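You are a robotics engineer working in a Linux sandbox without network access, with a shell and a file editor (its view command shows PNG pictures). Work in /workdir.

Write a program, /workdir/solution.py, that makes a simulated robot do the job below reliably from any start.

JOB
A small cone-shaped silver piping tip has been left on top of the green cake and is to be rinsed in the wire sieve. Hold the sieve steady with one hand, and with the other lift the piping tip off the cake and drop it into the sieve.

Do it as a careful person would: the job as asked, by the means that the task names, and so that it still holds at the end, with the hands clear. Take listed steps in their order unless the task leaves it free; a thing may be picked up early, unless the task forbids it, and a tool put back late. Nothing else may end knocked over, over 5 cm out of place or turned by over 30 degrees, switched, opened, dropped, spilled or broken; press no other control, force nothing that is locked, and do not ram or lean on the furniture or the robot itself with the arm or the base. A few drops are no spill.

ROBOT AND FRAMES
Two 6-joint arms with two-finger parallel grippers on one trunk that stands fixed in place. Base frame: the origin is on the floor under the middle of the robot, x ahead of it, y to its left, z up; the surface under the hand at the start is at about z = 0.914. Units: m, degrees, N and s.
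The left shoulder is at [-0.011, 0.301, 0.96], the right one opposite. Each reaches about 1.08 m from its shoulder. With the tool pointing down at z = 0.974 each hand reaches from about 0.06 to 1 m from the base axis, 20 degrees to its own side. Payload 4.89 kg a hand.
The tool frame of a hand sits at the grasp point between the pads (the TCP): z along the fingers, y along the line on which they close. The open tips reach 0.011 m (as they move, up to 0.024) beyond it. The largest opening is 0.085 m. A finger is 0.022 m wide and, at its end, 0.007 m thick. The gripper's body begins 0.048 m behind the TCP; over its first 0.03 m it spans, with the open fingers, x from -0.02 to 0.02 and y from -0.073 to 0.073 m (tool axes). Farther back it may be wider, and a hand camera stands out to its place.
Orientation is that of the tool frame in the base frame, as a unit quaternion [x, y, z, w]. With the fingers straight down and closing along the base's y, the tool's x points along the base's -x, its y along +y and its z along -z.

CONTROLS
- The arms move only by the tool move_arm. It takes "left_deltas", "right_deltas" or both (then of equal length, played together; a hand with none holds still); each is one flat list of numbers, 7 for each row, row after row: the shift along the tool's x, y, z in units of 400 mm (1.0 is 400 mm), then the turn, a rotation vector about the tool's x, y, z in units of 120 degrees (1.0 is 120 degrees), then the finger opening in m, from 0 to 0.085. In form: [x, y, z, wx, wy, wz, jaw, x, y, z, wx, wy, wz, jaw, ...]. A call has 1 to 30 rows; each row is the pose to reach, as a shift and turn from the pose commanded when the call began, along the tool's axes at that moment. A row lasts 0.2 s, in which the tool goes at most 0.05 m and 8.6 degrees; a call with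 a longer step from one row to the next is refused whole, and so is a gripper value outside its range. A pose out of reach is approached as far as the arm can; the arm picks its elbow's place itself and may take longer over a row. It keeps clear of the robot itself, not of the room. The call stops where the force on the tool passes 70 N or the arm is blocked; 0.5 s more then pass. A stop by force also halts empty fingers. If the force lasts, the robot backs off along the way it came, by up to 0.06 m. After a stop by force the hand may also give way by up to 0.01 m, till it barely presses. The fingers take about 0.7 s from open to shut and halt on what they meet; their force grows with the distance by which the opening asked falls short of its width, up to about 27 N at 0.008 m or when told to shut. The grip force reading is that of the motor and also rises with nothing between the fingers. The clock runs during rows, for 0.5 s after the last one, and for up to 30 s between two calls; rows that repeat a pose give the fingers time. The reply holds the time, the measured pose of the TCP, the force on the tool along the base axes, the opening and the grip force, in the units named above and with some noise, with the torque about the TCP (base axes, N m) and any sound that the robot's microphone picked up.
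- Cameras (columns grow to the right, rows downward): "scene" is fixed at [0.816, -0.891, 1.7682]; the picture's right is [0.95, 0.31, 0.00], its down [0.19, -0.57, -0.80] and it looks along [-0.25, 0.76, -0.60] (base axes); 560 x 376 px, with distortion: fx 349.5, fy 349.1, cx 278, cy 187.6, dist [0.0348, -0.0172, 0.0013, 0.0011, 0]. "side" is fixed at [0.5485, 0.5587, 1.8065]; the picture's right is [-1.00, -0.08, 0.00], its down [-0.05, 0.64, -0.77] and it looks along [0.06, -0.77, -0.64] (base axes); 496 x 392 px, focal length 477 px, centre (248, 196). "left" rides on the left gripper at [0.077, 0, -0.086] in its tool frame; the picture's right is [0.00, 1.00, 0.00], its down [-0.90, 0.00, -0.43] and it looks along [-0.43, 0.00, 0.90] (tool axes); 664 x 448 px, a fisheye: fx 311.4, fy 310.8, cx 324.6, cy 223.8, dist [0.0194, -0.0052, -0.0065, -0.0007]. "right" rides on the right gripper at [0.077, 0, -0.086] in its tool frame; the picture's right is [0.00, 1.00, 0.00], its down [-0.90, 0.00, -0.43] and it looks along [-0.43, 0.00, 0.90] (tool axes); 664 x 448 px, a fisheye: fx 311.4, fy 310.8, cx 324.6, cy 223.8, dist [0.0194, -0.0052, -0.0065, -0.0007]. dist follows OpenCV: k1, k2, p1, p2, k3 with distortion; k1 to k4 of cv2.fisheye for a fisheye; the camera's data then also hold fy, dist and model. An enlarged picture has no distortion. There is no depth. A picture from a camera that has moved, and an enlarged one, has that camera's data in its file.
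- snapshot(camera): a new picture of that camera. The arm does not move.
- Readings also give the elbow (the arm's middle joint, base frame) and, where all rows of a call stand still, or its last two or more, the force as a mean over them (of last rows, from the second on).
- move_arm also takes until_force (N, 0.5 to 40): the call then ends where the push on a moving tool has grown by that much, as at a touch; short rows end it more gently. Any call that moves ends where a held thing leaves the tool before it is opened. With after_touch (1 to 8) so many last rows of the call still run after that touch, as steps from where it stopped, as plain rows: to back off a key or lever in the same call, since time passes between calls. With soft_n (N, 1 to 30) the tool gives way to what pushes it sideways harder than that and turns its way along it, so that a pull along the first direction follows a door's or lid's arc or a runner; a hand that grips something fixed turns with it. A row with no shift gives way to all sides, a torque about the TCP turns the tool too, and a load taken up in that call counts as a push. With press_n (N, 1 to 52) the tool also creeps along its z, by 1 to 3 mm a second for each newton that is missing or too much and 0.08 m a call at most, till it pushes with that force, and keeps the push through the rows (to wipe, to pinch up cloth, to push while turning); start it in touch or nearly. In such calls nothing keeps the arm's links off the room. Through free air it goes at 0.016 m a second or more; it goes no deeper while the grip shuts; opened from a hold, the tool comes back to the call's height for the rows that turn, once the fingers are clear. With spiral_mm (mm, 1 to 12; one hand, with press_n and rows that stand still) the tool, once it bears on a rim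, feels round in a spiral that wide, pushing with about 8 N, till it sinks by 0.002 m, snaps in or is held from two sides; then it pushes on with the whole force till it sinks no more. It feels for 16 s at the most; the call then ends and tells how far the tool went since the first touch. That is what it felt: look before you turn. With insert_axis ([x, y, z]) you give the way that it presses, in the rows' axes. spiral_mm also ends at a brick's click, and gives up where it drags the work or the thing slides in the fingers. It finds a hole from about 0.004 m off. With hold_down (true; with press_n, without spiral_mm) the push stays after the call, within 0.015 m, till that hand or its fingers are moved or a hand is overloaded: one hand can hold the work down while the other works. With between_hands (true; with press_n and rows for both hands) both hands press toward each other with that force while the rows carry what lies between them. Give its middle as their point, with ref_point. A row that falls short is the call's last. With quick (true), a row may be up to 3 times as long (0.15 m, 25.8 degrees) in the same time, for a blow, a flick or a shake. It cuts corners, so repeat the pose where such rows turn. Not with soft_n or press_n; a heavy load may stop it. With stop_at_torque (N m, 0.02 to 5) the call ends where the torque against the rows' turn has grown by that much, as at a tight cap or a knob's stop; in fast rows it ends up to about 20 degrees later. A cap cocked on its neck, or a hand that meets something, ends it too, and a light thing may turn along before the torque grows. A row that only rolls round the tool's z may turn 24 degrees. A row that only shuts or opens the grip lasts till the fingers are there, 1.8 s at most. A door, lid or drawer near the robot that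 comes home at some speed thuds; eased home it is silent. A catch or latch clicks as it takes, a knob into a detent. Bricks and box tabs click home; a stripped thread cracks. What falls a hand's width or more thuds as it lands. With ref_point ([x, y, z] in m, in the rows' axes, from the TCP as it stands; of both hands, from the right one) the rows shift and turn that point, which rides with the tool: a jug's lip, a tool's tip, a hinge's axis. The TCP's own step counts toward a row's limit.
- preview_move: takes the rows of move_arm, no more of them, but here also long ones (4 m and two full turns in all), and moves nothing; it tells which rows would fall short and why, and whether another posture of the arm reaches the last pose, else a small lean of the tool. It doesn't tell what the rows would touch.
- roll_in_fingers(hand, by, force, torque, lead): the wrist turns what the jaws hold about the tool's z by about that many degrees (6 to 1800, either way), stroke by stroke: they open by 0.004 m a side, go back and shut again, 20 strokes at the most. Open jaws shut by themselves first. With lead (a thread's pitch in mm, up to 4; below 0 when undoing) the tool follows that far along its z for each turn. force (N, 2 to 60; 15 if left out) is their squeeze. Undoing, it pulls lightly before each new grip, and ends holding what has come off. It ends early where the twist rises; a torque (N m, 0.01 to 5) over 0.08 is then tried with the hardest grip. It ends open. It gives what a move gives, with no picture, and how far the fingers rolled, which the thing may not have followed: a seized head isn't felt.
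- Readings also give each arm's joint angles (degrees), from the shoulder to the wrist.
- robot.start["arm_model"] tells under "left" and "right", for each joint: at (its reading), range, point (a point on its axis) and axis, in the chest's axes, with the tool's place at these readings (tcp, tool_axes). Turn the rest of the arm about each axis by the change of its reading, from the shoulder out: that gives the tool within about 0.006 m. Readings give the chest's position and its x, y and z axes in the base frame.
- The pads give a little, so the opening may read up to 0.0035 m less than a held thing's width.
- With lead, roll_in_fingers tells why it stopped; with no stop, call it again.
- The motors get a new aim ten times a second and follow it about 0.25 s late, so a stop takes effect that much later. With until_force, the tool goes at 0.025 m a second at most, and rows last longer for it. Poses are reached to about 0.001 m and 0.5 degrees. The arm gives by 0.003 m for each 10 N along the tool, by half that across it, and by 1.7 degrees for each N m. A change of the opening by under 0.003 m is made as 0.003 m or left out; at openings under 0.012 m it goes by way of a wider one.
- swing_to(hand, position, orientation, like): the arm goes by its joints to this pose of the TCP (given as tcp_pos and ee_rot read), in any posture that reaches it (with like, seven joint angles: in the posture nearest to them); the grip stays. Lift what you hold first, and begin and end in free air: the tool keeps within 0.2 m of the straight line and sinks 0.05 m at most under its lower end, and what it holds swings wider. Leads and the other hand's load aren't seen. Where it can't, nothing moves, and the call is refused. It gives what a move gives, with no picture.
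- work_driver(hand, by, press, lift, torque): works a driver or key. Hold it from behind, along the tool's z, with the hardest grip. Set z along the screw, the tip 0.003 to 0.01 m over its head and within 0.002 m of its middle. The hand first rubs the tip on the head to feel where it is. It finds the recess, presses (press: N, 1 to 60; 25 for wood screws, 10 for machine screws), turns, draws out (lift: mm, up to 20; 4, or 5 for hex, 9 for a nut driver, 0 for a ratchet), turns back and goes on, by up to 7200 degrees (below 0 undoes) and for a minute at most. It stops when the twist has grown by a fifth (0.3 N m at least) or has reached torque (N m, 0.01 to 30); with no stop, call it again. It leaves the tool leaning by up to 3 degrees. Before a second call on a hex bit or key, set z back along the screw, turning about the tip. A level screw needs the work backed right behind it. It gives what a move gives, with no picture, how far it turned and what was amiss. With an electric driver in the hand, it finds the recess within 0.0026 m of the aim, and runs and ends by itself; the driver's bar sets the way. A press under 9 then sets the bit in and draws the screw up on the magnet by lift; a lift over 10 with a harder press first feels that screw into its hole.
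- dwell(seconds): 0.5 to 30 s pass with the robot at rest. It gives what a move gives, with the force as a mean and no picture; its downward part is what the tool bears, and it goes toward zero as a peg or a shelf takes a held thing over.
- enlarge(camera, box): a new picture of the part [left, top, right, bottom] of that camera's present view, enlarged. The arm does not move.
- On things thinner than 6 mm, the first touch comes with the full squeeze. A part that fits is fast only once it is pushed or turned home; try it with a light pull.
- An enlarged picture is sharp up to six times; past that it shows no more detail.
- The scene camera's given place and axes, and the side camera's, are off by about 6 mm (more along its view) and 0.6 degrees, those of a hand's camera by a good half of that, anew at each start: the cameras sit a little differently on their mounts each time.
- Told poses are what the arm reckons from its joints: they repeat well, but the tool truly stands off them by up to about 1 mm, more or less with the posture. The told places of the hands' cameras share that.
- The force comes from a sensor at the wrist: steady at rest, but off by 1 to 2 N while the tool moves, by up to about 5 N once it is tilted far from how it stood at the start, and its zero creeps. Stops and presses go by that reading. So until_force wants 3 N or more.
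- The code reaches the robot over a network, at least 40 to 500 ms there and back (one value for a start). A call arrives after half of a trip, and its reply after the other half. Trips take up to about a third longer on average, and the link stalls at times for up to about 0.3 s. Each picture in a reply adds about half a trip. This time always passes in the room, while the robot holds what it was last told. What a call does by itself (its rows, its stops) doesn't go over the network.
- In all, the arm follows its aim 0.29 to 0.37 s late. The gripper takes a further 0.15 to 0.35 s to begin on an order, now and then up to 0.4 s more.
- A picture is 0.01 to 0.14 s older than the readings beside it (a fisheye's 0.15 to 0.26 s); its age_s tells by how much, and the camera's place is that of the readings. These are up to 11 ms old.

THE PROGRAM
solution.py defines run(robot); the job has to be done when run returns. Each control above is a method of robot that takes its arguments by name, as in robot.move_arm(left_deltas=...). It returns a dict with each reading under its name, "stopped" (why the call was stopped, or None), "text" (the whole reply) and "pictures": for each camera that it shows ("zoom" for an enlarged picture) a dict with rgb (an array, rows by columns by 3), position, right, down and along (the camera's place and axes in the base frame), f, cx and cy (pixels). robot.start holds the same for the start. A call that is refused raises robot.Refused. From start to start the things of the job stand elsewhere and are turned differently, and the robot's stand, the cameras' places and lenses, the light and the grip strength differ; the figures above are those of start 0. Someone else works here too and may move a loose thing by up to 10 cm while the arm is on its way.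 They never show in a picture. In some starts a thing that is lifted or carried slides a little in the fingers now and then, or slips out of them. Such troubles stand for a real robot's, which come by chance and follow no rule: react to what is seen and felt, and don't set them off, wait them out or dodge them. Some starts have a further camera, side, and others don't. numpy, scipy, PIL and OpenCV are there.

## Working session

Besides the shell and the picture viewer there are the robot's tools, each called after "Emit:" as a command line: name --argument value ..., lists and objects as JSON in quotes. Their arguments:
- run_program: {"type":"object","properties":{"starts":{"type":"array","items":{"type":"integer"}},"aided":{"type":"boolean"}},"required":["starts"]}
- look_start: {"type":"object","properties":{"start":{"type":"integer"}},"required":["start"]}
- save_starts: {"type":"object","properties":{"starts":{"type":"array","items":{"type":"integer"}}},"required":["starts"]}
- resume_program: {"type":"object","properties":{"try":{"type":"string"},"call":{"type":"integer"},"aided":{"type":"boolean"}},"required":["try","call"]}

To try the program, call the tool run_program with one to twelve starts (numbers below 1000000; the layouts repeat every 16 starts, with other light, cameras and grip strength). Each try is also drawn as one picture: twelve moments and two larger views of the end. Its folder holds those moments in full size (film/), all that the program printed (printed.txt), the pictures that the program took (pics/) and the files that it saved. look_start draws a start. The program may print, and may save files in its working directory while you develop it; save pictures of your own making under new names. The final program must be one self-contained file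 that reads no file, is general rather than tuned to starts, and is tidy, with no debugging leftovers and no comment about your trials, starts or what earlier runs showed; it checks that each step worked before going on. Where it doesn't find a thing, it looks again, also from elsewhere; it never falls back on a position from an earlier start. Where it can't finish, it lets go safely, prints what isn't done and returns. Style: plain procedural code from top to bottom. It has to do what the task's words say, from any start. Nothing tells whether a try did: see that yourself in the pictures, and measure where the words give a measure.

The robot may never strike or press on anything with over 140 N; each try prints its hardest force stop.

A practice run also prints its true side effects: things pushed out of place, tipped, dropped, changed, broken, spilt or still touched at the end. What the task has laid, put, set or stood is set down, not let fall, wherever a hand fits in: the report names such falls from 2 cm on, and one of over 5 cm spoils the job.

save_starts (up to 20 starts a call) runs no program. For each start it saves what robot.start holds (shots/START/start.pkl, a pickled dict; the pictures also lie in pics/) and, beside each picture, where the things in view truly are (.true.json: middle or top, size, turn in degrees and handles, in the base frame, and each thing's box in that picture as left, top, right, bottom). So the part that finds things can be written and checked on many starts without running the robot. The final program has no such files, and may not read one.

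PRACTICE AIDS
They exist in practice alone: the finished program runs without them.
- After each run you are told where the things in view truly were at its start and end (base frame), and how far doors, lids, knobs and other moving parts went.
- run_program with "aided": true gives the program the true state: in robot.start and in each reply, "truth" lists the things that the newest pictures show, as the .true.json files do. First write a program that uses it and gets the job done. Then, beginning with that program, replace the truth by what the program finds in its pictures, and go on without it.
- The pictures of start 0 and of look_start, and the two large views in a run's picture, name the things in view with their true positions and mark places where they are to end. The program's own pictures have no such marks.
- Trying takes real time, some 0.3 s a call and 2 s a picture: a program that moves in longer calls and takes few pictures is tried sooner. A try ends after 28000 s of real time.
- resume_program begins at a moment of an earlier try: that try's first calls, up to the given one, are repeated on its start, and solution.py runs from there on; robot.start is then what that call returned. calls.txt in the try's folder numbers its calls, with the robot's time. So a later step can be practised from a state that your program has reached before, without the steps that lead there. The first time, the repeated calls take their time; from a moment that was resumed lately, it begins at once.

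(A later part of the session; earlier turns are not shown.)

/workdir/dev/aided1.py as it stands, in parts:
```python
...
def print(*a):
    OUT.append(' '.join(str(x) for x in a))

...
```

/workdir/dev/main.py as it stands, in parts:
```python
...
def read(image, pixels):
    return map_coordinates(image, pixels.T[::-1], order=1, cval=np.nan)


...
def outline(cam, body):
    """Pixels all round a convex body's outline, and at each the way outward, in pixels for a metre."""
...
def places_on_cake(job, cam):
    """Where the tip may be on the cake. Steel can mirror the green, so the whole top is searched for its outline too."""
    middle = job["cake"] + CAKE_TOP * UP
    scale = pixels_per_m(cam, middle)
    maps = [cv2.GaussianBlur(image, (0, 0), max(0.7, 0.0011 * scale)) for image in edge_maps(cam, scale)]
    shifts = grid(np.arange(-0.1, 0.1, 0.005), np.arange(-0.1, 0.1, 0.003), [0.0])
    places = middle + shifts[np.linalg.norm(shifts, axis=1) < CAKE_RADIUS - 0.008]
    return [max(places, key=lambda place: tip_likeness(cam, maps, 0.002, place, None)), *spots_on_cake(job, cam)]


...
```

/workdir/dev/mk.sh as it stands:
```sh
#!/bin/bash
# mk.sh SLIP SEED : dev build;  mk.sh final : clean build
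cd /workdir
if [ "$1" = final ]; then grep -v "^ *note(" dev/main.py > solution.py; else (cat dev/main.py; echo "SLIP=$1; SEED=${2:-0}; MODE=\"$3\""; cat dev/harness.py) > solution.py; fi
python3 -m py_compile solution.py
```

```bash
cd /workdir; python3 - <<'E'
s=open('dev/main.py').read()
s=s.replace('''    """Where the tip may be on the cake. Steel can mirror the green, so the whole top is searched for its outline too."""''','''    """Where the tip may be on the cake. Steel can mirror the green, so the top is also searched for its outline."""''')
open('dev/main.py','w').write(s)
E
dev/mk.sh final; awk 'length>120' solution.py; python3 - <<'E'
import ast,re
s=open('/workdir/solution.py').read(); t=ast.parse(s)
names=[n.name for n in t.body if isinstance(n,ast.FunctionDef)]+[x.id for n in t.body if isinstance(n,ast.Assign) for tg in n.targets for x in ast.walk(tg) if isinstance(x,ast.Name)]
print([n for n in names if len(re.findall(r'\b'+n+r'\b',s))<2], 'note' in re.findall(r'\bnote\b',s), len(s.split('\n')))
E
python3 -m pyflakes solution.py 2>&1 | head; diff dev/final_v2.py solution.py; cp solution.py dev/final_v3.py
```

```text
[] False 965
python3.13: No module named pyflakes
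411a412,421
> def places_on_cake(job, cam):
>     """Where the tip may be on the cake. Steel can mirror the green, so the top is also searched for its outline."""
>     middle = job["cake"] + CAKE_TOP * UP
>     scale = pixels_per_m(cam, middle)
>     maps = [cv2.GaussianBlur(image, (0, 0), max(0.7, 0.0011 * scale)) for image in edge_maps(cam, scale)]
>     shifts = grid(np.arange(-0.1, 0.1, 0.005), np.arange(-0.1, 0.1, 0.003), [0.0])
>     places = middle + shifts[np.linalg.norm(shifts, axis=1) < CAKE_RADIUS - 0.008]
>     return [max(places, key=lambda place: tip_likeness(cam, maps, 0.002, place, None)), *spots_on_cake(job, cam)]
> 
> 
677,678c687,688
< def tip_near(robot, job, wide, places, least=LEAST_LIKENESS):
<     """Look closely at each of these places. Gives (place, turn) of the best match with the tip, or None.
---
> def tip_near(robot, job, wide, places):
>     """Look closely at these places till the tip is seen plainly. Gives (place, turn, likeness) of the best match.
680c690
<     Steel shows less against the counter than against the cake, so a weaker match will do there.
---
>     Steel shows less against the counter than against the cake, so a match counts for more there.
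682c692
<     best, most = None, 0.0
---
>     matches = []
686,688c696,697
<         if likeness > max(most, least if is_on_cake(near) else 0.8 * least):
<             best, most = (place, turn), likeness
<         if likeness > GOOD_LIKENESS:
---
>         matches.append((place, turn, likeness if is_on_cake(near) else likeness / 0.8))
>         if matches[-1][2] > GOOD_LIKENESS:
690c699
<     return best
---
>     return max(matches, key=lambda match: match[2])
693,697c702,703
< def tip_on_cake(robot, job):
<     """Look for the tip on the cake's top from where the left hand stands."""
<     wide = picture(robot, job, "left")
<     return tip_near(robot, job, wide, spots_on_cake(job, wide))
< 
---
> def find_tip(robot, job, spots):
>     """Look at the cake's top from afar, at these spots off the cake, and at the top from nearer and from the sides.
699,700c705,706
< def find_tip_on_cake(robot, job):
<     """Look at the cake's top from afar, then from nearer and from the sides."""
---
>     Gives the best match that the hand has room to grip, or None.
>     """
702,707c708,717
<     for view in [job["views"][1][0], *nearer]:
<         if travel(robot, job, "left", view, OPEN):
<             tip = tip_on_cake(robot, job)
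<             if tip is not None:
<                 return tip
<     return None
---
>     looks = [(job["views"][1][0], None), *[(view_of(job, spot), [spot]) for spot in spots],
>              *[(view, None) for view in nearer]]
>     best, most = None, LEAST_LIKENESS
>     for view, places in looks:
>         if most <= GOOD_LIKENESS and travel(robot, job, "left", view, OPEN):
>             wide = picture(robot, job, "left")
>             tip = tip_near(robot, job, wide, places or places_on_cake(job, wide))
>             if tip[2] > most and tip_grip(job, tip) is not None:
>                 best, most = tip, tip[2]
>     return best
710,711c720,721
< def find_fallen_tip(robot, job):
<     """Find what has changed on the platter and the counter, and look at it from close by."""
---
> def changed_spots(robot, job):
>     """The places on the platter and the counter where a fallen tip most likely lies, by what has changed there."""
723,732c733
<         tip = tip_on_cake(robot, job) if view is job["views"][1][0] else None
<         if tip is not None:
<             return tip
<     for _, place in sorted(spots, key=lambda spot: -spot[0])[:5]:
<         view = view_of(job, place)
<         if travel(robot, job, "left", view, OPEN):
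<             tip = tip_near(robot, job, picture(robot, job, "left"), [place])
<             if tip is not None:
<                 return tip
<     return find_tip_on_cake(robot, job)
---
>     return [place for _, place in sorted(spots, key=lambda spot: -spot[0])[:5]]
810c811
<     place, lie = tip
---
>     place, lie, _ = tip
846c847
<     """Go before the tip and look again, till it is where the hand expects it. Gives (tip, plan), or None."""
---
>     """Go before the tip and look again, till it is where the hand expects it. Gives (place, plan), or None."""
849,851c850,852
<         need(plan is not None, "there is no room to grip the piping tip where it lies")
<         ready = plan[0]
<         need(travel(robot, job, "left", ready, OPEN), "the left hand could not get to the piping tip")
---
>         if plan is None:
>             return None
>         need(travel(robot, job, "left", plan[0], OPEN), "the left hand could not get to the piping tip")
853,854c854,857
<         tip = tip_near(robot, job, wide, [tip[0]] + (spots_on_cake(job, wide) if is_on_cake(tip[0]) else []))
<         if tip is None:
---
>         tip = tip_near(robot, job, wide, [tip[0]])
>         if tip[2] < GOOD_LIKENESS and is_on_cake(tip[0]):
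>             tip = max(tip, tip_near(robot, job, wide, places_on_cake(job, wide)), key=lambda match: match[2])
>         if tip[2] < LEAST_LIKENESS:
856c859
<         plan = tip_grip(job, tip)
---
>         ready, plan = plan[0], tip_grip(job, tip)
858c861
<             return tip, plan
---
>             return tip[0], plan
863,864c866,867
<     tip = tip_near(robot, job, picture(robot, job, "left"), [place], least=0.3)
<     return tip is not None and np.linalg.norm(tip[0] - place) < 0.02
---
>     seen, _, likeness = tip_near(robot, job, picture(robot, job, "left"), [place])
>     return likeness > 0.3 and np.linalg.norm(seen - place) < 0.02
872c875
<     (place, _), (ready, grip, lifted, away, jaw) = lined_up
---
>     place, (ready, grip, lifted, away, jaw) = lined_up
921c924
<     tip = find_tip_on_cake(robot, job)
---
>     spots = []
923c926,927
<         need(tip is not None, "the piping tip was not found")
---
>         tip = find_tip(robot, job, spots)
>         need(tip is not None, "it was not found anywhere that the hand has room to grip it")
933c937
<         tip = find_fallen_tip(robot, job)
---
>         spots = changed_spots(robot, job)
```

Emit:
run_program --starts '[144,145,146,147,148,150,151,152,153,154,155,159]'

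```text
start 144: the program ran to its end; ended at 110 s after 56 calls; force stops 0; side effects: none; picture: runs/040_start144/film.png
truly, at the start (base frame, m): sieve middle [0.476, -0.314, 0.96], turned -95.0 degrees; large star piping tip middle [0.819, 0.083, 1.218], turned 45.0 degrees
truly, at the end (base frame, m): sieve middle [0.473, -0.314, 0.96], turned -96.0 degrees; large star piping tip middle [0.472, -0.273, 0.928], turned 18.0 degrees; blue icing smoother middle [0.685, -0.459, 0.915], turned -87.0 degrees; white pearl dish middle [0.715, -0.24, 0.924], turned -90.0 degrees; pink icing comb middle [0.68, 0.0, 0.915], turned -90.0 degrees; large gold pearl middle [0.811, -0.327, 0.925], turned -90.0 degrees; large gold pearl middle [0.802, -0.351, 0.925], turned -90.0 degrees; large gold pearl middle [0.813, -0.343, 0.925], turned -90.0 degrees; large gold pearl middle [0.825, -0.323, 0.925], turned -90.0 degrees; grey pearl dish middle [0.815, -0.345, 0.924], turned -90.0 degrees; large gold pearl middle [0.827, -0.337, 0.925], turned -90.0 degrees; large gold pearl middle [0.821, -0.355, 0.925], turned -90.0 degrees
truly, parts that move: turntable platter turns from 0 (shut) to 360 (open) degrees: 0 at the start, -0.1 to 0 on the way, -0.1 at the end
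Done: the piping tip lies in the sieve.

start 145: the program ran to its end; ended at 99 s after 56 calls; force stops 0; side effects: none; picture: runs/040_start145/film.png
truly, at the start (base frame, m): sieve middle [0.464, -0.146, 0.96], turned -81.0 degrees; large star piping tip middle [0.859, 0.109, 1.218], turned -2.0 degrees
truly, at the end (base frame, m): sieve middle [0.462, -0.146, 0.96], turned -81.0 degrees; large star piping tip middle [0.46, -0.103, 0.928], turned -169.0 degrees; blue icing smoother middle [0.685, -0.409, 0.915], turned -87.0 degrees; small gold pearl middle [0.705, -0.214, 0.922], turned -90.0 degrees; small gold pearl middle [0.71, -0.222, 0.922], turned -90.0 degrees; pink icing comb middle [0.68, 0.05, 0.915], turned -90.0 degrees; small gold pearl middle [0.718, -0.219, 0.922], turned -90.0 degrees; small gold pearl middle [0.712, -0.209, 0.922], turned -90.0 degrees; small gold pearl middle [0.708, -0.202, 0.922], turned -90.0 degrees; small gold pearl middle [0.721, -0.211, 0.922], turned -90.0 degrees; small gold pearl middle [0.727, -0.22, 0.922], turned -90.0 degrees; small gold pearl middle [0.716, -0.193, 0.922], turned -90.0 degrees; small gold pearl middle [0.725, -0.203, 0.922], turned -90.0 degrees; small gold pearl middle [0.729, -0.21, 0.922], turned -90.0 degrees; white pearl dish middle [0.715, -0.19, 0.924], turned -90.0 degrees; small gold pearl middle [0.734, -0.217, 0.922], turned -90.0 degrees
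truly, parts that move: turntable platter turns from 0 (shut) to 360 (open) degrees: 0 at the start, 0 to 0 on the way, 0 at the end
Done: the piping tip lies in the sieve.

start 146: the program ran to its end; ended at 112 s after 60 calls; force stops 0; side effects: none; picture: runs/040_start146/film.png
truly, at the start (base frame, m): sieve middle [0.502, -0.286, 0.96], turned -80.0 degrees; large star piping tip middle [0.832, 0.174, 1.218], turned 126.0 degrees
truly, at the end (base frame, m): sieve middle [0.502, -0.286, 0.96], turned -80.0 degrees; large star piping tip middle [0.481, -0.22, 0.94], turned 69.0 degrees; blue icing smoother middle [0.685, -0.409, 0.915], turned -87.0 degrees; white pearl dish middle [0.715, -0.19, 0.924], turned -90.0 degrees; pink icing comb middle [0.68, 0.05, 0.915], turned -90.0 degrees; large gold pearl middle [0.802, -0.301, 0.925], turned -90.0 degrees; ramekin middle [0.875, -0.51, 0.937], turned -90.0 degrees; large gold pearl middle [0.821, -0.305, 0.925], turned -90.0 degrees; large gold pearl middle [0.813, -0.293, 0.925], turned -90.0 degrees; large gold pearl middle [0.812, -0.277, 0.925], turned -90.0 degrees; grey pearl dish middle [0.815, -0.295, 0.924], turned -90.0 degrees; large gold pearl middle [0.825, -0.273, 0.925], turned -90.0 degrees; large gold pearl middle [0.827, -0.287, 0.925], turned -90.0 degrees; large gold pearl middle [0.835, -0.299, 0.925], turned -90.0 degrees
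truly, parts that move: turntable platter turns from 0 (shut) to 360 (open) degrees: 0 at the start, 0 to 0 on the way, 0 at the end
Done: the piping tip lies in the sieve.

start 147: the program ran to its end; ended at 103 s after 59 calls; force stops 0; side effects: none; picture: runs/040_start147/film.png
truly, at the start (base frame, m): sieve middle [0.518, 0.057, 0.96], turned 98.0 degrees; large star piping tip middle [0.84, 0.102, 1.218], turned 94.0 degrees
truly, at the end (base frame, m): sieve middle [0.518, 0.057, 0.96], turned 98.0 degrees; large star piping tip middle [0.545, 0.011, 0.926], turned 53.0 degrees; pink icing comb middle [0.68, 0.05, 0.915], turned -90.0 degrees; small gold pearl middle [0.705, -0.214, 0.922], turned -90.0 degrees; small gold pearl middle [0.708, -0.202, 0.922], turned -90.0 degrees; small gold pearl middle [0.71, -0.222, 0.922], turned -90.0 degrees; small gold pearl middle [0.712, -0.209, 0.922], turned -90.0 degrees; small gold pearl middle [0.716, -0.202, 0.922], turned -90.0 degrees; small gold pearl middle [0.716, -0.193, 0.922], turned -90.0 degrees; small gold pearl middle [0.718, -0.219, 0.922], turned -90.0 degrees; small gold pearl middle [0.721, -0.211, 0.922], turned -90.0 degrees; white pearl dish middle [0.715, -0.19, 0.924], turned -90.0 degrees; small gold pearl middle [0.725, -0.203, 0.922], turned -90.0 degrees; small gold pearl middle [0.727, -0.22, 0.922], turned -90.0 degrees; small gold pearl middle [0.726, -0.19, 0.922], turned -90.0 degrees; small gold pearl middle [0.729, -0.21, 0.922], turned -90.0 degrees
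truly, parts that move: turntable platter turns from 0 (shut) to 360 (open) degrees: 0 at the start, 0 to 0 on the way, 0 at the end
Done: the piping tip lies in the sieve.

start 148: the program ran to its end; ended at 126 s after 60 calls; force stops 0; side effects: none; picture: runs/040_start148/film.png
truly, at the start (base frame, m): sieve middle [0.426, -0.234, 0.96], turned 106.0 degrees; large star piping tip middle [0.765, 0.161, 1.218], turned -115.0 degrees
truly, at the end (base frame, m): sieve middle [0.427, -0.233, 0.96], turned 107.0 degrees; large star piping tip middle [0.465, -0.279, 0.926], turned 26.0 degrees; blue icing smoother middle [0.635, -0.409, 0.915], turned -87.0 degrees; white pearl dish middle [0.665, -0.19, 0.924], turned -90.0 degrees; large gold pearl middle [0.752, -0.301, 0.925], turned -90.0 degrees; large gold pearl middle [0.762, -0.277, 0.925], turned -90.0 degrees; large gold pearl middle [0.763, -0.293, 0.925], turned -90.0 degrees; ramekin middle [0.825, -0.51, 0.937], turned -90.0 degrees; grey pearl dish middle [0.765, -0.295, 0.924], turned -90.0 degrees; large gold pearl middle [0.775, -0.273, 0.925], turned -90.0 degrees; large gold pearl middle [0.771, -0.305, 0.925], turned -90.0 degrees; large gold pearl middle [0.777, -0.287, 0.925], turned -90.0 degrees; pink icing comb middle [0.63, 0.05, 0.915], turned -90.0 degrees; large gold pearl middle [0.785, -0.299, 0.925], turned -90.0 degrees
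truly, parts that move: turntable platter turns from 0 (shut) to 360 (open) degrees: 0 at the start, 0 to 0 on the way, 0 at the end
Done: the piping tip lies in the sieve.

start 150: the program ran to its end; ended at 168 s after 78 calls; force stops 0; side effects: none; picture: runs/040_start150/film.png
truly, at the start (base frame, m): sieve middle [0.533, -0.063, 0.96], turned 87.0 degrees; large star piping tip middle [0.832, 0.178, 1.218], turned 93.0 degrees
truly, at the end (base frame, m): sieve middle [0.535, -0.063, 0.96], turned 87.0 degrees; large star piping tip middle [0.554, -0.118, 0.926], turned -175.0 degrees; pink icing comb middle [0.68, 0.05, 0.915], turned -90.0 degrees; blue icing smoother middle [0.685, -0.409, 0.915], turned -87.0 degrees; white pearl dish middle [0.715, -0.19, 0.924], turned -90.0 degrees; small gold pearl middle [0.705, -0.214, 0.922], turned -90.0 degrees; small gold pearl middle [0.71, -0.222, 0.922], turned -90.0 degrees; small gold pearl middle [0.727, -0.22, 0.922], turned -90.0 degrees; large gold pearl middle [0.802, -0.301, 0.925], turned -90.0 degrees; large gold pearl middle [0.813, -0.293, 0.925], turned -90.0 degrees; large gold pearl middle [0.812, -0.277, 0.925], turned -90.0 degrees; grey pearl dish middle [0.815, -0.295, 0.924], turned -90.0 degrees; large gold pearl middle [0.821, -0.305, 0.925], turned -90.0 degrees; large gold pearl middle [0.827, -0.287, 0.925], turned -90.0 degrees; large gold pearl middle [0.825, -0.273, 0.925], turned -90.0 degrees; large gold pearl middle [0.835, -0.299, 0.925], turned -90.0 degrees
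truly, parts that move: turntable platter turns from 0 (shut) to 360 (open) degrees: 0 at the start, 0 to 0 on the way, -0 at the end
Done: the piping tip lies in the sieve.

start 151: the program ran to its end; ended at 105 s after 59 calls; force stops 0; side effects: none; picture: runs/040_start151/film.png
truly, at the start (base frame, m): sieve middle [0.516, -0.037, 0.96], turned 86.0 degrees; large star piping tip middle [0.823, 0.151, 1.218], turned -95.0 degrees
truly, at the end (base frame, m): sieve middle [0.515, -0.037, 0.96], turned 86.0 degrees; large star piping tip middle [0.51, -0.073, 0.939], turned 180.0 degrees; pink icing comb middle [0.68, 0.1, 0.915], turned -90.0 degrees; blue icing smoother middle [0.685, -0.359, 0.915], turned -87.0 degrees; white pearl dish middle [0.715, -0.14, 0.924], turned -90.0 degrees; large gold pearl middle [0.802, -0.251, 0.925], turned -90.0 degrees; large gold pearl middle [0.813, -0.243, 0.925], turned -90.0 degrees; large gold pearl middle [0.812, -0.227, 0.925], turned -90.0 degrees; grey pearl dish middle [0.815, -0.245, 0.924], turned -90.0 degrees; large gold pearl middle [0.821, -0.255, 0.925], turned -90.0 degrees; large gold pearl middle [0.827, -0.237, 0.925], turned -90.0 degrees; large gold pearl middle [0.825, -0.223, 0.925], turned -90.0 degrees; large gold pearl middle [0.835, -0.249, 0.925], turned -90.0 degrees; green cake middle [0.885, 0.203, 1.122], turned -90.0 degrees
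truly, parts that move: turntable platter turns from 0 (shut) to 360 (open) degrees: 0 at the start, -0.4 to 0 on the way, -0.4 at the end
Done: the piping tip lies in the sieve.

start 152: the program ran to its end; ended at 119 s after 60 calls; force stops 0; side effects: none; picture: runs/040_start152/film.png
truly, at the start (base frame, m): sieve middle [0.464, -0.024, 0.96], turned -93.0 degrees; large star piping tip middle [0.829, 0.173, 1.218], turned 131.0 degrees
truly, at the end (base frame, m): sieve middle [0.463, -0.024, 0.96], turned -94.0 degrees; large star piping tip middle [0.465, 0.015, 0.928], turned 22.0 degrees; small gold pearl middle [0.655, -0.264, 0.922], turned -90.0 degrees; small gold pearl middle [0.658, -0.252, 0.922], turned -90.0 degrees; small gold pearl middle [0.66, -0.272, 0.922], turned -90.0 degrees; small gold pearl middle [0.662, -0.259, 0.922], turned -90.0 degrees; small gold pearl middle [0.666, -0.243, 0.922], turned -90.0 degrees; small gold pearl middle [0.666, -0.252, 0.922], turned -90.0 degrees; pink icing comb middle [0.63, 0.0, 0.915], turned -90.0 degrees; white pearl dish middle [0.665, -0.24, 0.924], turned -90.0 degrees; small gold pearl middle [0.668, -0.269, 0.922], turned -90.0 degrees; small gold pearl middle [0.671, -0.261, 0.922], turned -90.0 degrees; small gold pearl middle [0.675, -0.253, 0.922], turned -90.0 degrees; small gold pearl middle [0.676, -0.24, 0.922], turned -90.0 degrees; small gold pearl middle [0.677, -0.27, 0.922], turned -90.0 degrees; small gold pearl middle [0.679, -0.26, 0.922], turned -90.0 degrees
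truly, parts that move: turntable platter turns from 0 (shut) to 360 (open) degrees: 0 at the start, 0 to 0 on the way, 0 at the end; wooden paint brush bristles turns from 0 (shut) to 55 (open) degrees: 0.3 at the start, 0.3 to 0.3 on the way, 0.3 at the end
Done: the piping tip lies in the sieve.

start 153: the program ran to its end; ended at 147 s after 60 calls; force stops 0; side effects: none; picture: runs/040_start153/film.png
truly, at the start (base frame, m): sieve middle [0.536, -0.137, 0.96], turned 93.0 degrees; large star piping tip middle [0.887, 0.206, 1.218], turned 47.0 degrees
truly, at the end (base frame, m): sieve middle [0.538, -0.136, 0.96], turned 94.0 degrees; large star piping tip middle [0.563, -0.189, 0.926], turned -163.0 degrees; blue icing smoother middle [0.735, -0.409, 0.915], turned -87.0 degrees; white pearl dish middle [0.765, -0.19, 0.924], turned -90.0 degrees; pink icing comb middle [0.73, 0.05, 0.915], turned -90.0 degrees; large gold pearl middle [0.852, -0.301, 0.925], turned -90.0 degrees; large gold pearl middle [0.863, -0.293, 0.925], turned -90.0 degrees; large gold pearl middle [0.862, -0.277, 0.925], turned -90.0 degrees; large gold pearl middle [0.871, -0.305, 0.925], turned -90.0 degrees; grey pearl dish middle [0.865, -0.295, 0.924], turned -90.0 degrees; large gold pearl middle [0.875, -0.273, 0.925], turned -90.0 degrees; large gold pearl middle [0.877, -0.287, 0.925], turned -90.0 degrees; large gold pearl middle [0.885, -0.299, 0.925], turned -90.0 degrees
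truly, parts that move: turntable platter turns from 0 (shut) to 360 (open) degrees: 0 at the start, -0.1 to 0 on the way, -0.1 at the end; wooden paint brush bristles turns from 0 (shut) to 55 (open) degrees: 0.3 at the start, 0.3 to 0.3 on the way, 0.3 at the end
Done: the piping tip lies in the sieve.

start 154: the program ran to its end; ended at 109 s after 56 calls; force stops 0; side effects: none; picture: runs/040_start154/film.png
truly, at the start (base frame, m): sieve middle [0.515, -0.17, 0.96], turned 87.0 degrees; large star piping tip middle [0.818, 0.213, 1.218], turned 114.0 degrees
truly, at the end (base frame, m): sieve middle [0.517, -0.17, 0.96], turned 87.0 degrees; large star piping tip middle [0.537, -0.226, 0.926], turned -179.0 degrees; white pearl dish middle [0.715, -0.14, 0.924], turned -90.0 degrees; blue icing smoother middle [0.685, -0.359, 0.915], turned -87.0 degrees; large gold pearl middle [0.802, -0.251, 0.925], turned -90.0 degrees; large gold pearl middle [0.812, -0.227, 0.925], turned -90.0 degrees; large gold pearl middle [0.813, -0.243, 0.925], turned -90.0 degrees; grey pearl dish middle [0.815, -0.245, 0.924], turned -90.0 degrees; large gold pearl middle [0.825, -0.223, 0.925], turned -90.0 degrees; large gold pearl middle [0.821, -0.255, 0.925], turned -90.0 degrees; large gold pearl middle [0.827, -0.237, 0.925], turned -90.0 degrees; pink icing comb middle [0.68, 0.1, 0.915], turned -90.0 degrees; large gold pearl middle [0.835, -0.249, 0.925], turned -90.0 degrees
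truly, parts that move: turntable platter turns from 0 (shut) to 360 (open) degrees: 0 at the start, 0 to 0 on the way, -0 at the end
Done: the piping tip lies in the sieve.

start 155: the program ran to its end; ended at 116 s after 57 calls; force stops 0; side effects: none; picture: runs/040_start155/film.png
truly, at the start (base frame, m): sieve middle [0.574, -0.106, 0.96], turned -91.0 degrees; large star piping tip middle [0.91, 0.147, 1.218], turned -47.0 degrees
truly, at the end (base frame, m): sieve middle [0.574, -0.106, 0.96], turned -91.0 degrees; large star piping tip middle [0.571, -0.069, 0.929], turned -174.0 degrees; blue icing smoother middle [0.735, -0.359, 0.915], turned -87.0 degrees; pink icing comb middle [0.73, 0.1, 0.915], turned -90.0 degrees; white pearl dish middle [0.765, -0.14, 0.924], turned -90.0 degrees; large gold pearl middle [0.852, -0.251, 0.925], turned -90.0 degrees; large gold pearl middle [0.863, -0.243, 0.925], turned -90.0 degrees; large gold pearl middle [0.862, -0.227, 0.925], turned -90.0 degrees; grey pearl dish middle [0.865, -0.245, 0.924], turned -90.0 degrees; large gold pearl middle [0.871, -0.255, 0.925], turned -90.0 degrees; large gold pearl middle [0.877, -0.237, 0.925], turned -90.0 degrees; large gold pearl middle [0.875, -0.223, 0.925], turned -90.0 degrees; large gold pearl middle [0.885, -0.249, 0.925], turned -90.0 degrees; green cake middle [0.935, 0.203, 1.122], turned -90.0 degrees; turntable platter middle [0.931, 0.195, 1.037], turned to 0.0 degrees (shut 0.0, open 360.0); cake board middle [0.932, 0.201, 1.045], turned -90.0 degrees
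truly, parts that move: turntable platter turns from 0 (shut) to 360 (open) degrees: 0 at the start, 0 to 0 on the way, 0 at the end
Done: the piping tip lies in the sieve.

start 159: the program ran to its end; ended at 110 s after 56 calls; force stops 0; side effects: none; picture: runs/040_start159/film.png
truly, at the start (base frame, m): sieve middle [0.456, 0.065, 0.96], turned -87.0 degrees; large star piping tip middle [0.865, 0.17, 1.218], turned -111.0 degrees
truly, at the end (base frame, m): sieve middle [0.456, 0.065, 0.96], turned -88.0 degrees; large star piping tip middle [0.455, 0.104, 0.928], turned -161.0 degrees; small gold pearl middle [0.708, -0.202, 0.922], turned -90.0 degrees; small gold pearl middle [0.706, -0.214, 0.922], turned -90.0 degrees; small gold pearl middle [0.712, -0.209, 0.922], turned -90.0 degrees; small gold pearl middle [0.716, -0.193, 0.922], turned -90.0 degrees; white pearl dish middle [0.715, -0.19, 0.924], turned -90.0 degrees; small gold pearl middle [0.716, -0.201, 0.922], turned -90.0 degrees; small gold pearl middle [0.726, -0.19, 0.922], turned -90.0 degrees; small gold pearl middle [0.725, -0.203, 0.922], turned -90.0 degrees; small gold pearl middle [0.731, -0.197, 0.922], turned -90.0 degrees; small gold pearl middle [0.737, -0.191, 0.922], turned -90.0 degrees; pink icing comb middle [0.68, 0.05, 0.915], turned -90.0 degrees; small paint bowl middle [0.728, 0.33, 0.937], turned -90.0 degrees; blue icing smoother middle [0.685, -0.409, 0.915], turned -87.0 degrees; green cake middle [0.885, 0.154, 1.122], turned -90.0 degrees
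truly, parts that move: turntable platter turns from 0 (shut) to 360 (open) degrees: 0 at the start, 0 to 0 on the way, -0 at the end; wooden paint brush bristles turns from 0 (shut) to 55 (open) degrees: 0.3 at the start, 0.3 to 0.3 on the way, 0.3 at the end
Done: the piping tip lies in the sieve.
```

```bash
cd /workdir; cat > dev/ends.py <<'E'
import sys,glob,cv2,numpy as np
ims=[]
for d in sorted(glob.glob(f'/workdir/runs/{sys.argv[1]}_start*'),key=lambda d:int(d.split('start')[-1])):
    f=sorted(glob.glob(d+'/pics/*zoom.png'))[-1]; im=cv2.resize(cv2.imread(f),(300,220),interpolation=cv2.INTER_AREA)
    cv2.putText(im,d.split('start')[-1],(5,22),0,0.7,(0,0,255),2); ims.append(im)
    print(d.split('start')[-1],''.join({'move_arm':'m','snapshot':'s','enlarge':'e','dwell':'D'}[l.split()[-1]] for l in open(d+'/calls.txt') if l.strip()))
while len(ims)%4: ims.append(ims[0]*0)
cv2.imwrite('/workdir/pics/m.png',np.vstack([np.hstack(ims[i:i+4]) for i in range(0,len(ims),4)]))
E
python3 dev/ends.py 040
```

```text
144 smsmmsemsemsemsemsesemsssmsemsemmsemmmmmmmmmDmsemmsemsem
145 smsmmsemsemsemsemsesemsssmsemsemmsemmmmmmmmmDmsemmsemsem
146 smsmmsemsemsemsemsesemsssmsemseemsemmsemmmmmmmmmDmsemmsemsem
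147 smsmmsemsemsemsemsesemsssmsemsemsemmsemmmmmmmmmDmsemmsemsem
148 smsmmsemsemsemsemsesemsssmsemseemsemmsemmmmmmmmmDmsemmsemsem
150 smsmmsemsemsemsemsesemsssmsemsemmsemmDmsemsmsssmsemsemmsemmmmmmmmmDmsemmsemsem
151 smsmmsemsemsemsemsesemsssmsemsemsemmsemmmmmmmmmDmsemmsemsem
152 smsmmsemsemsemsemsesemsssmsemseemsemmsemmmmmmmmmDmsemmsemsem
153 smsmmsemsemsemsemsesemsssmsemseemsemmsemmmmmmmmmDmsemmsemsem
154 smsmmsemsemsemsemsesemsssmsemsemmsemmmmmmmmmDmsemmsemsem
155 smsmmsemsemsemsemsesemsssmsemseemmsemmmmmmmmmDmsemmsemsem
159 smsmmsemsemsemsemsesemsssmsemsemmsemmmmmmmmmDmsemmsemsem
```

View /workdir/pics/m.png

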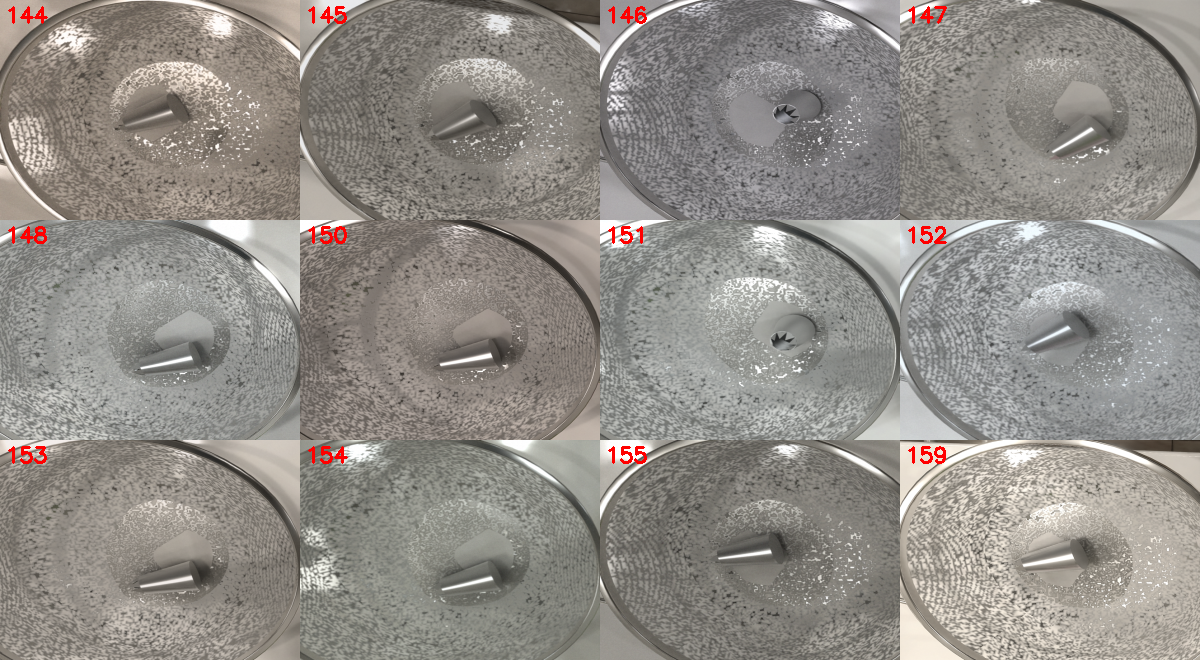

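Emit:
run_program --starts '[156,157,158,169,185,249,245,261,277,293,175,171]'

```text
start 156: the program ran to its end; ended at 133 s after 60 calls; force stops 0; side effects: none; picture: runs/041_start156/film.png
truly, at the start (base frame, m): sieve middle [0.496, -0.201, 0.96], turned 100.0 degrees; large star piping tip middle [0.849, 0.14, 1.218], turned 44.0 degrees
truly, at the end (base frame, m): sieve middle [0.498, -0.2, 0.96], turned 100.0 degrees; large star piping tip middle [0.526, -0.248, 0.926], turned -148.0 degrees; blue icing smoother middle [0.685, -0.459, 0.915], turned -87.0 degrees; white pearl dish middle [0.715, -0.24, 0.924], turned -90.0 degrees; pink icing comb middle [0.68, 0.0, 0.915], turned -90.0 degrees; large gold pearl middle [0.802, -0.351, 0.925], turned -90.0 degrees; large gold pearl middle [0.813, -0.343, 0.925], turned -90.0 degrees; large gold pearl middle [0.821, -0.355, 0.925], turned -90.0 degrees; grey pearl dish middle [0.815, -0.345, 0.924], turned -90.0 degrees; large gold pearl middle [0.811, -0.327, 0.925], turned -90.0 degrees; large gold pearl middle [0.827, -0.337, 0.925], turned -90.0 degrees; large gold pearl middle [0.835, -0.349, 0.925], turned -90.0 degrees; large gold pearl middle [0.825, -0.323, 0.925], turned -90.0 degrees; ramekin middle [0.875, -0.56, 0.937], turned -90.0 degrees
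truly, parts that move: turntable platter turns from 0 (shut) to 360 (open) degrees: 0 at the start, 0 to 0 on the way, -0 at the end
Done: the piping tip lies in the sieve.

start 157: the program ran to its end; ended at 107 s after 56 calls; force stops 0; side effects: none; picture: runs/041_start157/film.png
truly, at the start (base frame, m): sieve middle [0.484, -0.159, 0.96], turned 98.0 degrees; large star piping tip middle [0.815, 0.15, 1.218], turned 12.0 degrees
truly, at the end (base frame, m): sieve middle [0.486, -0.159, 0.96], turned 98.0 degrees; large star piping tip middle [0.514, -0.205, 0.926], turned -135.0 degrees; blue icing smoother middle [0.685, -0.409, 0.915], turned -87.0 degrees; white pearl dish middle [0.715, -0.19, 0.924], turned -90.0 degrees; pink icing comb middle [0.68, 0.05, 0.915], turned -90.0 degrees; large gold pearl middle [0.802, -0.301, 0.925], turned -90.0 degrees; large gold pearl middle [0.812, -0.277, 0.925], turned -90.0 degrees; large gold pearl middle [0.813, -0.293, 0.925], turned -90.0 degrees; large gold pearl middle [0.821, -0.305, 0.925], turned -90.0 degrees; grey pearl dish middle [0.815, -0.295, 0.924], turned -90.0 degrees; large gold pearl middle [0.825, -0.273, 0.925], turned -90.0 degrees; large gold pearl middle [0.827, -0.287, 0.925], turned -90.0 degrees; large gold pearl middle [0.835, -0.299, 0.925], turned -90.0 degrees
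truly, parts that move: turntable platter turns from 0 (shut) to 360 (open) degrees: 0 at the start, 0 to 0.1 on the way, 0.1 at the end
Done: the piping tip lies in the sieve.

start 158: the program ran to its end; ended at 146 s after 58 calls; force stops 0; side effects: none; picture: runs/041_start158/film.png
truly, at the start (base frame, m): sieve middle [0.504, -0.222, 0.96], turned 98.0 degrees; large star piping tip middle [0.846, 0.165, 1.218], turned 126.0 degrees
truly, at the end (base frame, m): sieve middle [0.505, -0.221, 0.96], turned 98.0 degrees; large star piping tip middle [0.532, -0.273, 0.926], turned 25.0 degrees; blue icing smoother middle [0.685, -0.459, 0.915], turned -87.0 degrees; white pearl dish middle [0.715, -0.24, 0.924], turned -90.0 degrees; pink icing comb middle [0.68, 0.0, 0.915], turned -90.0 degrees; large gold pearl middle [0.802, -0.351, 0.925], turned -90.0 degrees; large gold pearl middle [0.813, -0.343, 0.925], turned -90.0 degrees; large gold pearl middle [0.821, -0.355, 0.925], turned -90.0 degrees; grey pearl dish middle [0.815, -0.345, 0.924], turned -90.0 degrees; large gold pearl middle [0.811, -0.327, 0.925], turned -90.0 degrees; large gold pearl middle [0.827, -0.337, 0.925], turned -90.0 degrees; large gold pearl middle [0.835, -0.349, 0.925], turned -90.0 degrees; large gold pearl middle [0.825, -0.323, 0.925], turned -90.0 degrees; ramekin middle [0.875, -0.56, 0.937], turned -90.0 degrees
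truly, parts that move: turntable platter turns from 0 (shut) to 360 (open) degrees: 0 at the start, 0 to 0 on the way, -0 at the end
Done: the piping tip lies in the sieve.

start 169: the program ran to its end; ended at 108 s after 56 calls; force stops 0; side effects: none; picture: runs/041_start169/film.png
truly, at the start (base frame, m): sieve middle [0.536, -0.137, 0.96], turned 93.0 degrees; large star piping tip middle [0.887, 0.206, 1.218], turned 47.0 degrees
truly, at the end (base frame, m): sieve middle [0.536, -0.137, 0.96], turned 93.0 degrees; large star piping tip middle [0.529, -0.174, 0.939], turned -2.0 degrees; blue icing smoother middle [0.735, -0.409, 0.915], turned -87.0 degrees; white pearl dish middle [0.765, -0.19, 0.924], turned -90.0 degrees; pink icing comb middle [0.73, 0.05, 0.915], turned -90.0 degrees; large gold pearl middle [0.852, -0.301, 0.925], turned -90.0 degrees; large gold pearl middle [0.863, -0.293, 0.925], turned -90.0 degrees; large gold pearl middle [0.862, -0.277, 0.925], turned -90.0 degrees; large gold pearl middle [0.871, -0.305, 0.925], turned -90.0 degrees; grey pearl dish middle [0.865, -0.295, 0.924], turned -90.0 degrees; large gold pearl middle [0.875, -0.273, 0.925], turned -90.0 degrees; large gold pearl middle [0.877, -0.287, 0.925], turned -90.0 degrees; large gold pearl middle [0.885, -0.299, 0.925], turned -90.0 degrees
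truly, parts that move: turntable platter turns from 0 (shut) to 360 (open) degrees: 0 at the start, 0 to 0.1 on the way, 0.1 at the end
Done: the piping tip lies in the sieve.

start 185: the program ran to its end; ended at 117 s after 56 calls; force stops 0; side effects: none; picture: runs/041_start185/film.png
truly, at the start (base frame, m): sieve middle [0.536, -0.137, 0.96], turned 93.0 degrees; large star piping tip middle [0.887, 0.206, 1.218], turned 47.0 degrees
truly, at the end (base frame, m): sieve middle [0.536, -0.137, 0.96], turned 94.0 degrees; large star piping tip middle [0.523, -0.176, 0.939], turned 45.0 degrees; blue icing smoother middle [0.735, -0.409, 0.915], turned -87.0 degrees; white pearl dish middle [0.765, -0.19, 0.924], turned -90.0 degrees; pink icing comb middle [0.73, 0.05, 0.915], turned -90.0 degrees; large gold pearl middle [0.852, -0.301, 0.925], turned -90.0 degrees; large gold pearl middle [0.863, -0.293, 0.925], turned -90.0 degrees; large gold pearl middle [0.862, -0.277, 0.925], turned -90.0 degrees; large gold pearl middle [0.871, -0.305, 0.925], turned -90.0 degrees; grey pearl dish middle [0.865, -0.295, 0.924], turned -90.0 degrees; large gold pearl middle [0.875, -0.273, 0.925], turned -90.0 degrees; large gold pearl middle [0.877, -0.287, 0.925], turned -90.0 degrees; large gold pearl middle [0.885, -0.299, 0.925], turned -90.0 degrees
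truly, parts that move: turntable platter turns from 0 (shut) to 360 (open) degrees: 0 at the start, -0.1 to 0 on the way, -0.1 at the end
Done: the piping tip lies in the sieve.

start 249: the program ran to its end; ended at 146 s after 59 calls; force stops 0; side effects: none; picture: runs/041_start249/film.png
truly, at the start (base frame, m): sieve middle [0.536, -0.137, 0.96], turned 93.0 degrees; large star piping tip middle [0.887, 0.206, 1.218], turned 47.0 degrees
truly, at the end (base frame, m): sieve middle [0.536, -0.137, 0.96], turned 93.0 degrees; large star piping tip middle [0.529, -0.172, 0.939], turned -24.0 degrees; blue icing smoother middle [0.735, -0.409, 0.915], turned -87.0 degrees; white pearl dish middle [0.765, -0.19, 0.924], turned -90.0 degrees; pink icing comb middle [0.73, 0.05, 0.915], turned -90.0 degrees; large gold pearl middle [0.852, -0.301, 0.925], turned -90.0 degrees; large gold pearl middle [0.862, -0.277, 0.925], turned -90.0 degrees; large gold pearl middle [0.863, -0.293, 0.925], turned -90.0 degrees; large gold pearl middle [0.871, -0.305, 0.925], turned -90.0 degrees; grey pearl dish middle [0.865, -0.295, 0.924], turned -90.0 degrees; large gold pearl middle [0.875, -0.273, 0.925], turned -90.0 degrees; large gold pearl middle [0.877, -0.287, 0.925], turned -90.0 degrees; large gold pearl middle [0.885, -0.299, 0.925], turned -90.0 degrees
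truly, parts that move: turntable platter turns from 0 (shut) to 360 (open) degrees: 0 at the start, 0 to 0 on the way, 0 at the end
Done: the piping tip lies in the sieve.

start 245: the program ran to its end; ended at 97 s after 56 calls; force stops 0; side effects: none; picture: runs/041_start245/film.png
truly, at the start (base frame, m): sieve middle [0.469, -0.136, 0.96], turned 90.0 degrees; large star piping tip middle [0.815, 0.08, 1.218], turned 19.0 degrees
truly, at the end (base frame, m): sieve middle [0.469, -0.136, 0.96], turned 90.0 degrees; large star piping tip middle [0.487, -0.187, 0.927], turned -162.0 degrees; blue icing smoother middle [0.635, -0.459, 0.915], turned -87.0 degrees; pink icing comb middle [0.63, 0.0, 0.915], turned -90.0 degrees; white pearl dish middle [0.665, -0.24, 0.924], turned -90.0 degrees; large gold pearl middle [0.752, -0.351, 0.925], turned -90.0 degrees; large gold pearl middle [0.763, -0.342, 0.925], turned -90.0 degrees; large gold pearl middle [0.762, -0.327, 0.925], turned -90.0 degrees; grey pearl dish middle [0.765, -0.345, 0.924], turned -90.0 degrees; large gold pearl middle [0.772, -0.355, 0.925], turned -90.0 degrees; large gold pearl middle [0.777, -0.337, 0.925], turned -90.0 degrees; large gold pearl middle [0.775, -0.322, 0.925], turned -90.0 degrees; large gold pearl middle [0.785, -0.349, 0.925], turned -90.0 degrees; green cake middle [0.835, 0.104, 1.122], turned -90.0 degrees; turntable platter middle [0.831, 0.095, 1.037], turned to -0.0 degrees (shut 0.0, open 360.0); cake board middle [0.832, 0.101, 1.045], turned -90.0 degrees
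truly, parts that move: turntable platter turns from 0 (shut) to 360 (open) degrees: 0 at the start, 0 to 0 on the way, -0 at the end
Done: the piping tip lies in the sieve.

start 261: the program ran to its end; ended at 115 s after 57 calls; force stops 0; side effects: none; picture: runs/041_start261/film.png
truly, at the start (base frame, m): sieve middle [0.469, -0.136, 0.96], turned 89.0 degrees; large star piping tip middle [0.815, 0.08, 1.218], turned 19.0 degrees
truly, at the end (base frame, m): sieve middle [0.47, -0.136, 0.96], turned 90.0 degrees; large star piping tip middle [0.492, -0.192, 0.926], turned -166.0 degrees; blue icing smoother middle [0.635, -0.459, 0.915], turned -87.0 degrees; pink icing comb middle [0.63, 0.0, 0.915], turned -90.0 degrees; white pearl dish middle [0.665, -0.24, 0.924], turned -90.0 degrees; small gold pearl middle [0.66, -0.272, 0.922], turned -90.0 degrees; small gold pearl middle [0.679, -0.26, 0.922], turned -90.0 degrees; small gold pearl middle [0.677, -0.27, 0.922], turned -90.0 degrees; large gold pearl middle [0.752, -0.351, 0.925], turned -90.0 degrees; large gold pearl middle [0.763, -0.343, 0.925], turned -90.0 degrees; large gold pearl middle [0.761, -0.327, 0.925], turned -90.0 degrees; grey pearl dish middle [0.765, -0.345, 0.924], turned -90.0 degrees; large gold pearl middle [0.771, -0.355, 0.925], turned -90.0 degrees; large gold pearl middle [0.777, -0.337, 0.925], turned -90.0 degrees; large gold pearl middle [0.775, -0.323, 0.925], turned -90.0 degrees; large gold pearl middle [0.785, -0.349, 0.925], turned -90.0 degrees
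truly, parts that move: turntable platter turns from 0 (shut) to 360 (open) degrees: 0 at the start, 0 to 0 on the way, -0 at the end
Done: the piping tip lies in the sieve.

start 277: the program ran to its end; ended at 192 s after 115 calls; force stops 0; side effects: none; picture: runs/041_start277/film.png
truly, at the start (base frame, m): sieve middle [0.469, -0.136, 0.96], turned 89.0 degrees; large star piping tip middle [0.815, 0.08, 1.218], turned 19.0 degrees
truly, at the end (base frame, m): sieve middle [0.477, -0.126, 0.953], turned 86.0 degrees; large star piping tip middle [0.482, -0.18, 0.93], turned 28.0 degrees; pink icing comb middle [0.63, 0.0, 0.915], turned -90.0 degrees; white pearl dish middle [0.665, -0.24, 0.924], turned -90.0 degrees; small gold pearl middle [0.66, -0.272, 0.922], turned -90.0 degrees; small gold pearl middle [0.677, -0.27, 0.922], turned -90.0 degrees; blue icing smoother middle [0.635, -0.459, 0.915], turned -87.0 degrees; large gold pearl middle [0.752, -0.351, 0.925], turned -90.0 degrees; large gold pearl middle [0.763, -0.343, 0.925], turned -90.0 degrees; large gold pearl middle [0.761, -0.327, 0.925], turned -90.0 degrees; grey pearl dish middle [0.765, -0.345, 0.924], turned -90.0 degrees; large gold pearl middle [0.771, -0.355, 0.925], turned -90.0 degrees; large gold pearl middle [0.777, -0.337, 0.925], turned -90.0 degrees; large gold pearl middle [0.775, -0.323, 0.925], turned -90.0 degrees; large gold pearl middle [0.785, -0.349, 0.925], turned -90.0 degrees; green cake middle [0.835, 0.103, 1.122], turned -90.0 degrees
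truly, parts that move: turntable platter turns from 0 (shut) to 360 (open) degrees: 0 at the start, 0 to 0 on the way, -0 at the end
Done: the piping tip lies in the sieve.

start 293: the program ran to its end; ended at 110 s after 56 calls; force stops 0; side effects: none; picture: runs/041_start293/film.png
truly, at the start (base frame, m): sieve middle [0.469, -0.136, 0.96], turned 89.0 degrees; large star piping tip middle [0.815, 0.08, 1.218], turned 19.0 degrees
truly, at the end (base frame, m): sieve middle [0.471, -0.136, 0.96], turned 89.0 degrees; large star piping tip middle [0.493, -0.192, 0.926], turned -169.0 degrees; blue icing smoother middle [0.635, -0.459, 0.915], turned -87.0 degrees; pink icing comb middle [0.63, 0.0, 0.915], turned -90.0 degrees; white pearl dish middle [0.665, -0.24, 0.924], turned -90.0 degrees; large gold pearl middle [0.752, -0.351, 0.925], turned -90.0 degrees; large gold pearl middle [0.763, -0.343, 0.925], turned -90.0 degrees; large gold pearl middle [0.761, -0.327, 0.925], turned -90.0 degrees; grey pearl dish middle [0.765, -0.345, 0.924], turned -90.0 degrees; large gold pearl middle [0.771, -0.355, 0.925], turned -90.0 degrees; large gold pearl middle [0.777, -0.337, 0.925], turned -90.0 degrees; large gold pearl middle [0.775, -0.323, 0.925], turned -90.0 degrees; large gold pearl middle [0.785, -0.349, 0.925], turned -90.0 degrees; green cake middle [0.835, 0.103, 1.122], turned -90.0 degrees
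truly, parts that move: turntable platter turns from 0 (shut) to 360 (open) degrees: 0 at the start, 0 to 0 on the way, -0 at the end
Done: the piping tip lies in the sieve.

start 175: the program ran to its end; ended at 99 s after 56 calls; force stops 0; side effects: none; picture: runs/041_start175/film.png
truly, at the start (base frame, m): sieve middle [0.456, 0.065, 0.96], turned -87.0 degrees; large star piping tip middle [0.865, 0.17, 1.218], turned -111.0 degrees
truly, at the end (base frame, m): sieve middle [0.455, 0.065, 0.96], turned -88.0 degrees; large star piping tip middle [0.454, 0.104, 0.928], turned -154.0 degrees; small gold pearl middle [0.708, -0.202, 0.922], turned -90.0 degrees; small gold pearl middle [0.706, -0.214, 0.922], turned -90.0 degrees; small gold pearl middle [0.716, -0.193, 0.922], turned -90.0 degrees; small gold pearl middle [0.712, -0.209, 0.922], turned -90.0 degrees; white pearl dish middle [0.715, -0.19, 0.924], turned -90.0 degrees; small gold pearl middle [0.716, -0.201, 0.922], turned -90.0 degrees; small gold pearl middle [0.726, -0.19, 0.922], turned -90.0 degrees; small gold pearl middle [0.725, -0.203, 0.922], turned -90.0 degrees; small gold pearl middle [0.731, -0.197, 0.922], turned -90.0 degrees; small gold pearl middle [0.737, -0.191, 0.922], turned -90.0 degrees; pink icing comb middle [0.68, 0.05, 0.915], turned -90.0 degrees; small gold pearl middle [0.745, -0.195, 0.922], turned -90.0 degrees; small paint bowl middle [0.728, 0.33, 0.937], turned -90.0 degrees; blue icing smoother middle [0.685, -0.409, 0.915], turned -87.0 degrees
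truly, parts that move: turntable platter turns from 0 (shut) to 360 (open) degrees: 0 at the start, 0 to 0 on the way, -0 at the end; wooden paint brush bristles turns from 0 (shut) to 55 (open) degrees: 0.3 at the start, 0.3 to 0.3 on the way, 0.3 at the end
Done: the piping tip lies in the sieve.

start 171: the program ran to its end; ended at 122 s after 56 calls; force stops 0; side effects: none; picture: runs/041_start171/film.png
truly, at the start (base frame, m): sieve middle [0.574, -0.106, 0.96], turned -91.0 degrees; large star piping tip middle [0.91, 0.147, 1.218], turned -47.0 degrees
truly, at the end (base frame, m): sieve middle [0.571, -0.106, 0.96], turned -92.0 degrees; large star piping tip middle [0.573, -0.066, 0.928], turned -167.0 degrees; blue icing smoother middle [0.735, -0.359, 0.915], turned -87.0 degrees; pink icing comb middle [0.73, 0.1, 0.915], turned -90.0 degrees; white pearl dish middle [0.765, -0.14, 0.924], turned -90.0 degrees; large gold pearl middle [0.852, -0.251, 0.925], turned -90.0 degrees; large gold pearl middle [0.863, -0.243, 0.925], turned -90.0 degrees; large gold pearl middle [0.862, -0.227, 0.925], turned -90.0 degrees; grey pearl dish middle [0.865, -0.245, 0.924], turned -90.0 degrees; large gold pearl middle [0.871, -0.255, 0.925], turned -90.0 degrees; large gold pearl middle [0.877, -0.237, 0.925], turned -90.0 degrees; large gold pearl middle [0.875, -0.223, 0.925], turned -90.0 degrees; large gold pearl middle [0.885, -0.249, 0.925], turned -90.0 degrees; green cake middle [0.935, 0.203, 1.122], turned -90.0 degrees; turntable platter middle [0.931, 0.195, 1.037], turned to 0.2 degrees (shut 0.0, open 360.0); cake board middle [0.932, 0.201, 1.045], turned -90.0 degrees
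truly, parts that move: turntable platter turns from 0 (shut) to 360 (open) degrees: 0 at the start, 0 to 0.2 on the way, 0.2 at the end
Done: the piping tip lies in the sieve.
```

```bash
cd /workdir; python3 dev/ends.py 041
```

```text
156 smsmmsemsemsemsemsesemsssmsemseemsemmsemmmmmmmmmDmsemmsemsem
157 smsmmsemsemsemsemsesemsssmsemsemmsemmmmmmmmmDmsemmsemsem
158 smsmmsemsemsemsemsesemsssmsemseeemmsemmmmmmmmmDmsemmsemsem
169 smsmmsemsemsemsemsesemsssmsemsemmsemmmmmmmmmDmsemmsemsem
171 smsmmsemsemsemsemsesemsssmsemsemmsemmmmmmmmmDmsemmsemsem
175 smsmmsemsemsemsemsesemsssmsemsemmsemmmmmmmmmDmsemmsemsem
185 smsmmsemsemsemsemsesemsssmsemsemmsemmmmmmmmmDmsemmsemsem
245 smsmmsemsemsemsemsesemsssmsemsemmsemmmmmmmmmDmsemmsemsem
249 smsmmsemsemsemsemsesemsssmsemseemsemmsemmmmmmmmDmsemmsemsem
261 smsmmsemsemsemsemsesemsssmsemseemmsemmmmmmmmmDmsemmsemsem
277 smsmmsemsemsemmmsemsemsemsemsemsemmmmmsemmsemsemsemsemsemmmmmsemsemsemsemsemsesemsssmsemsemmsemmmmmmmmmDmsemmsemsem
293 smsmmsemsemsemsemsesemsssmsemsemmsemmmmmmmmmDmsemmsemsem
```

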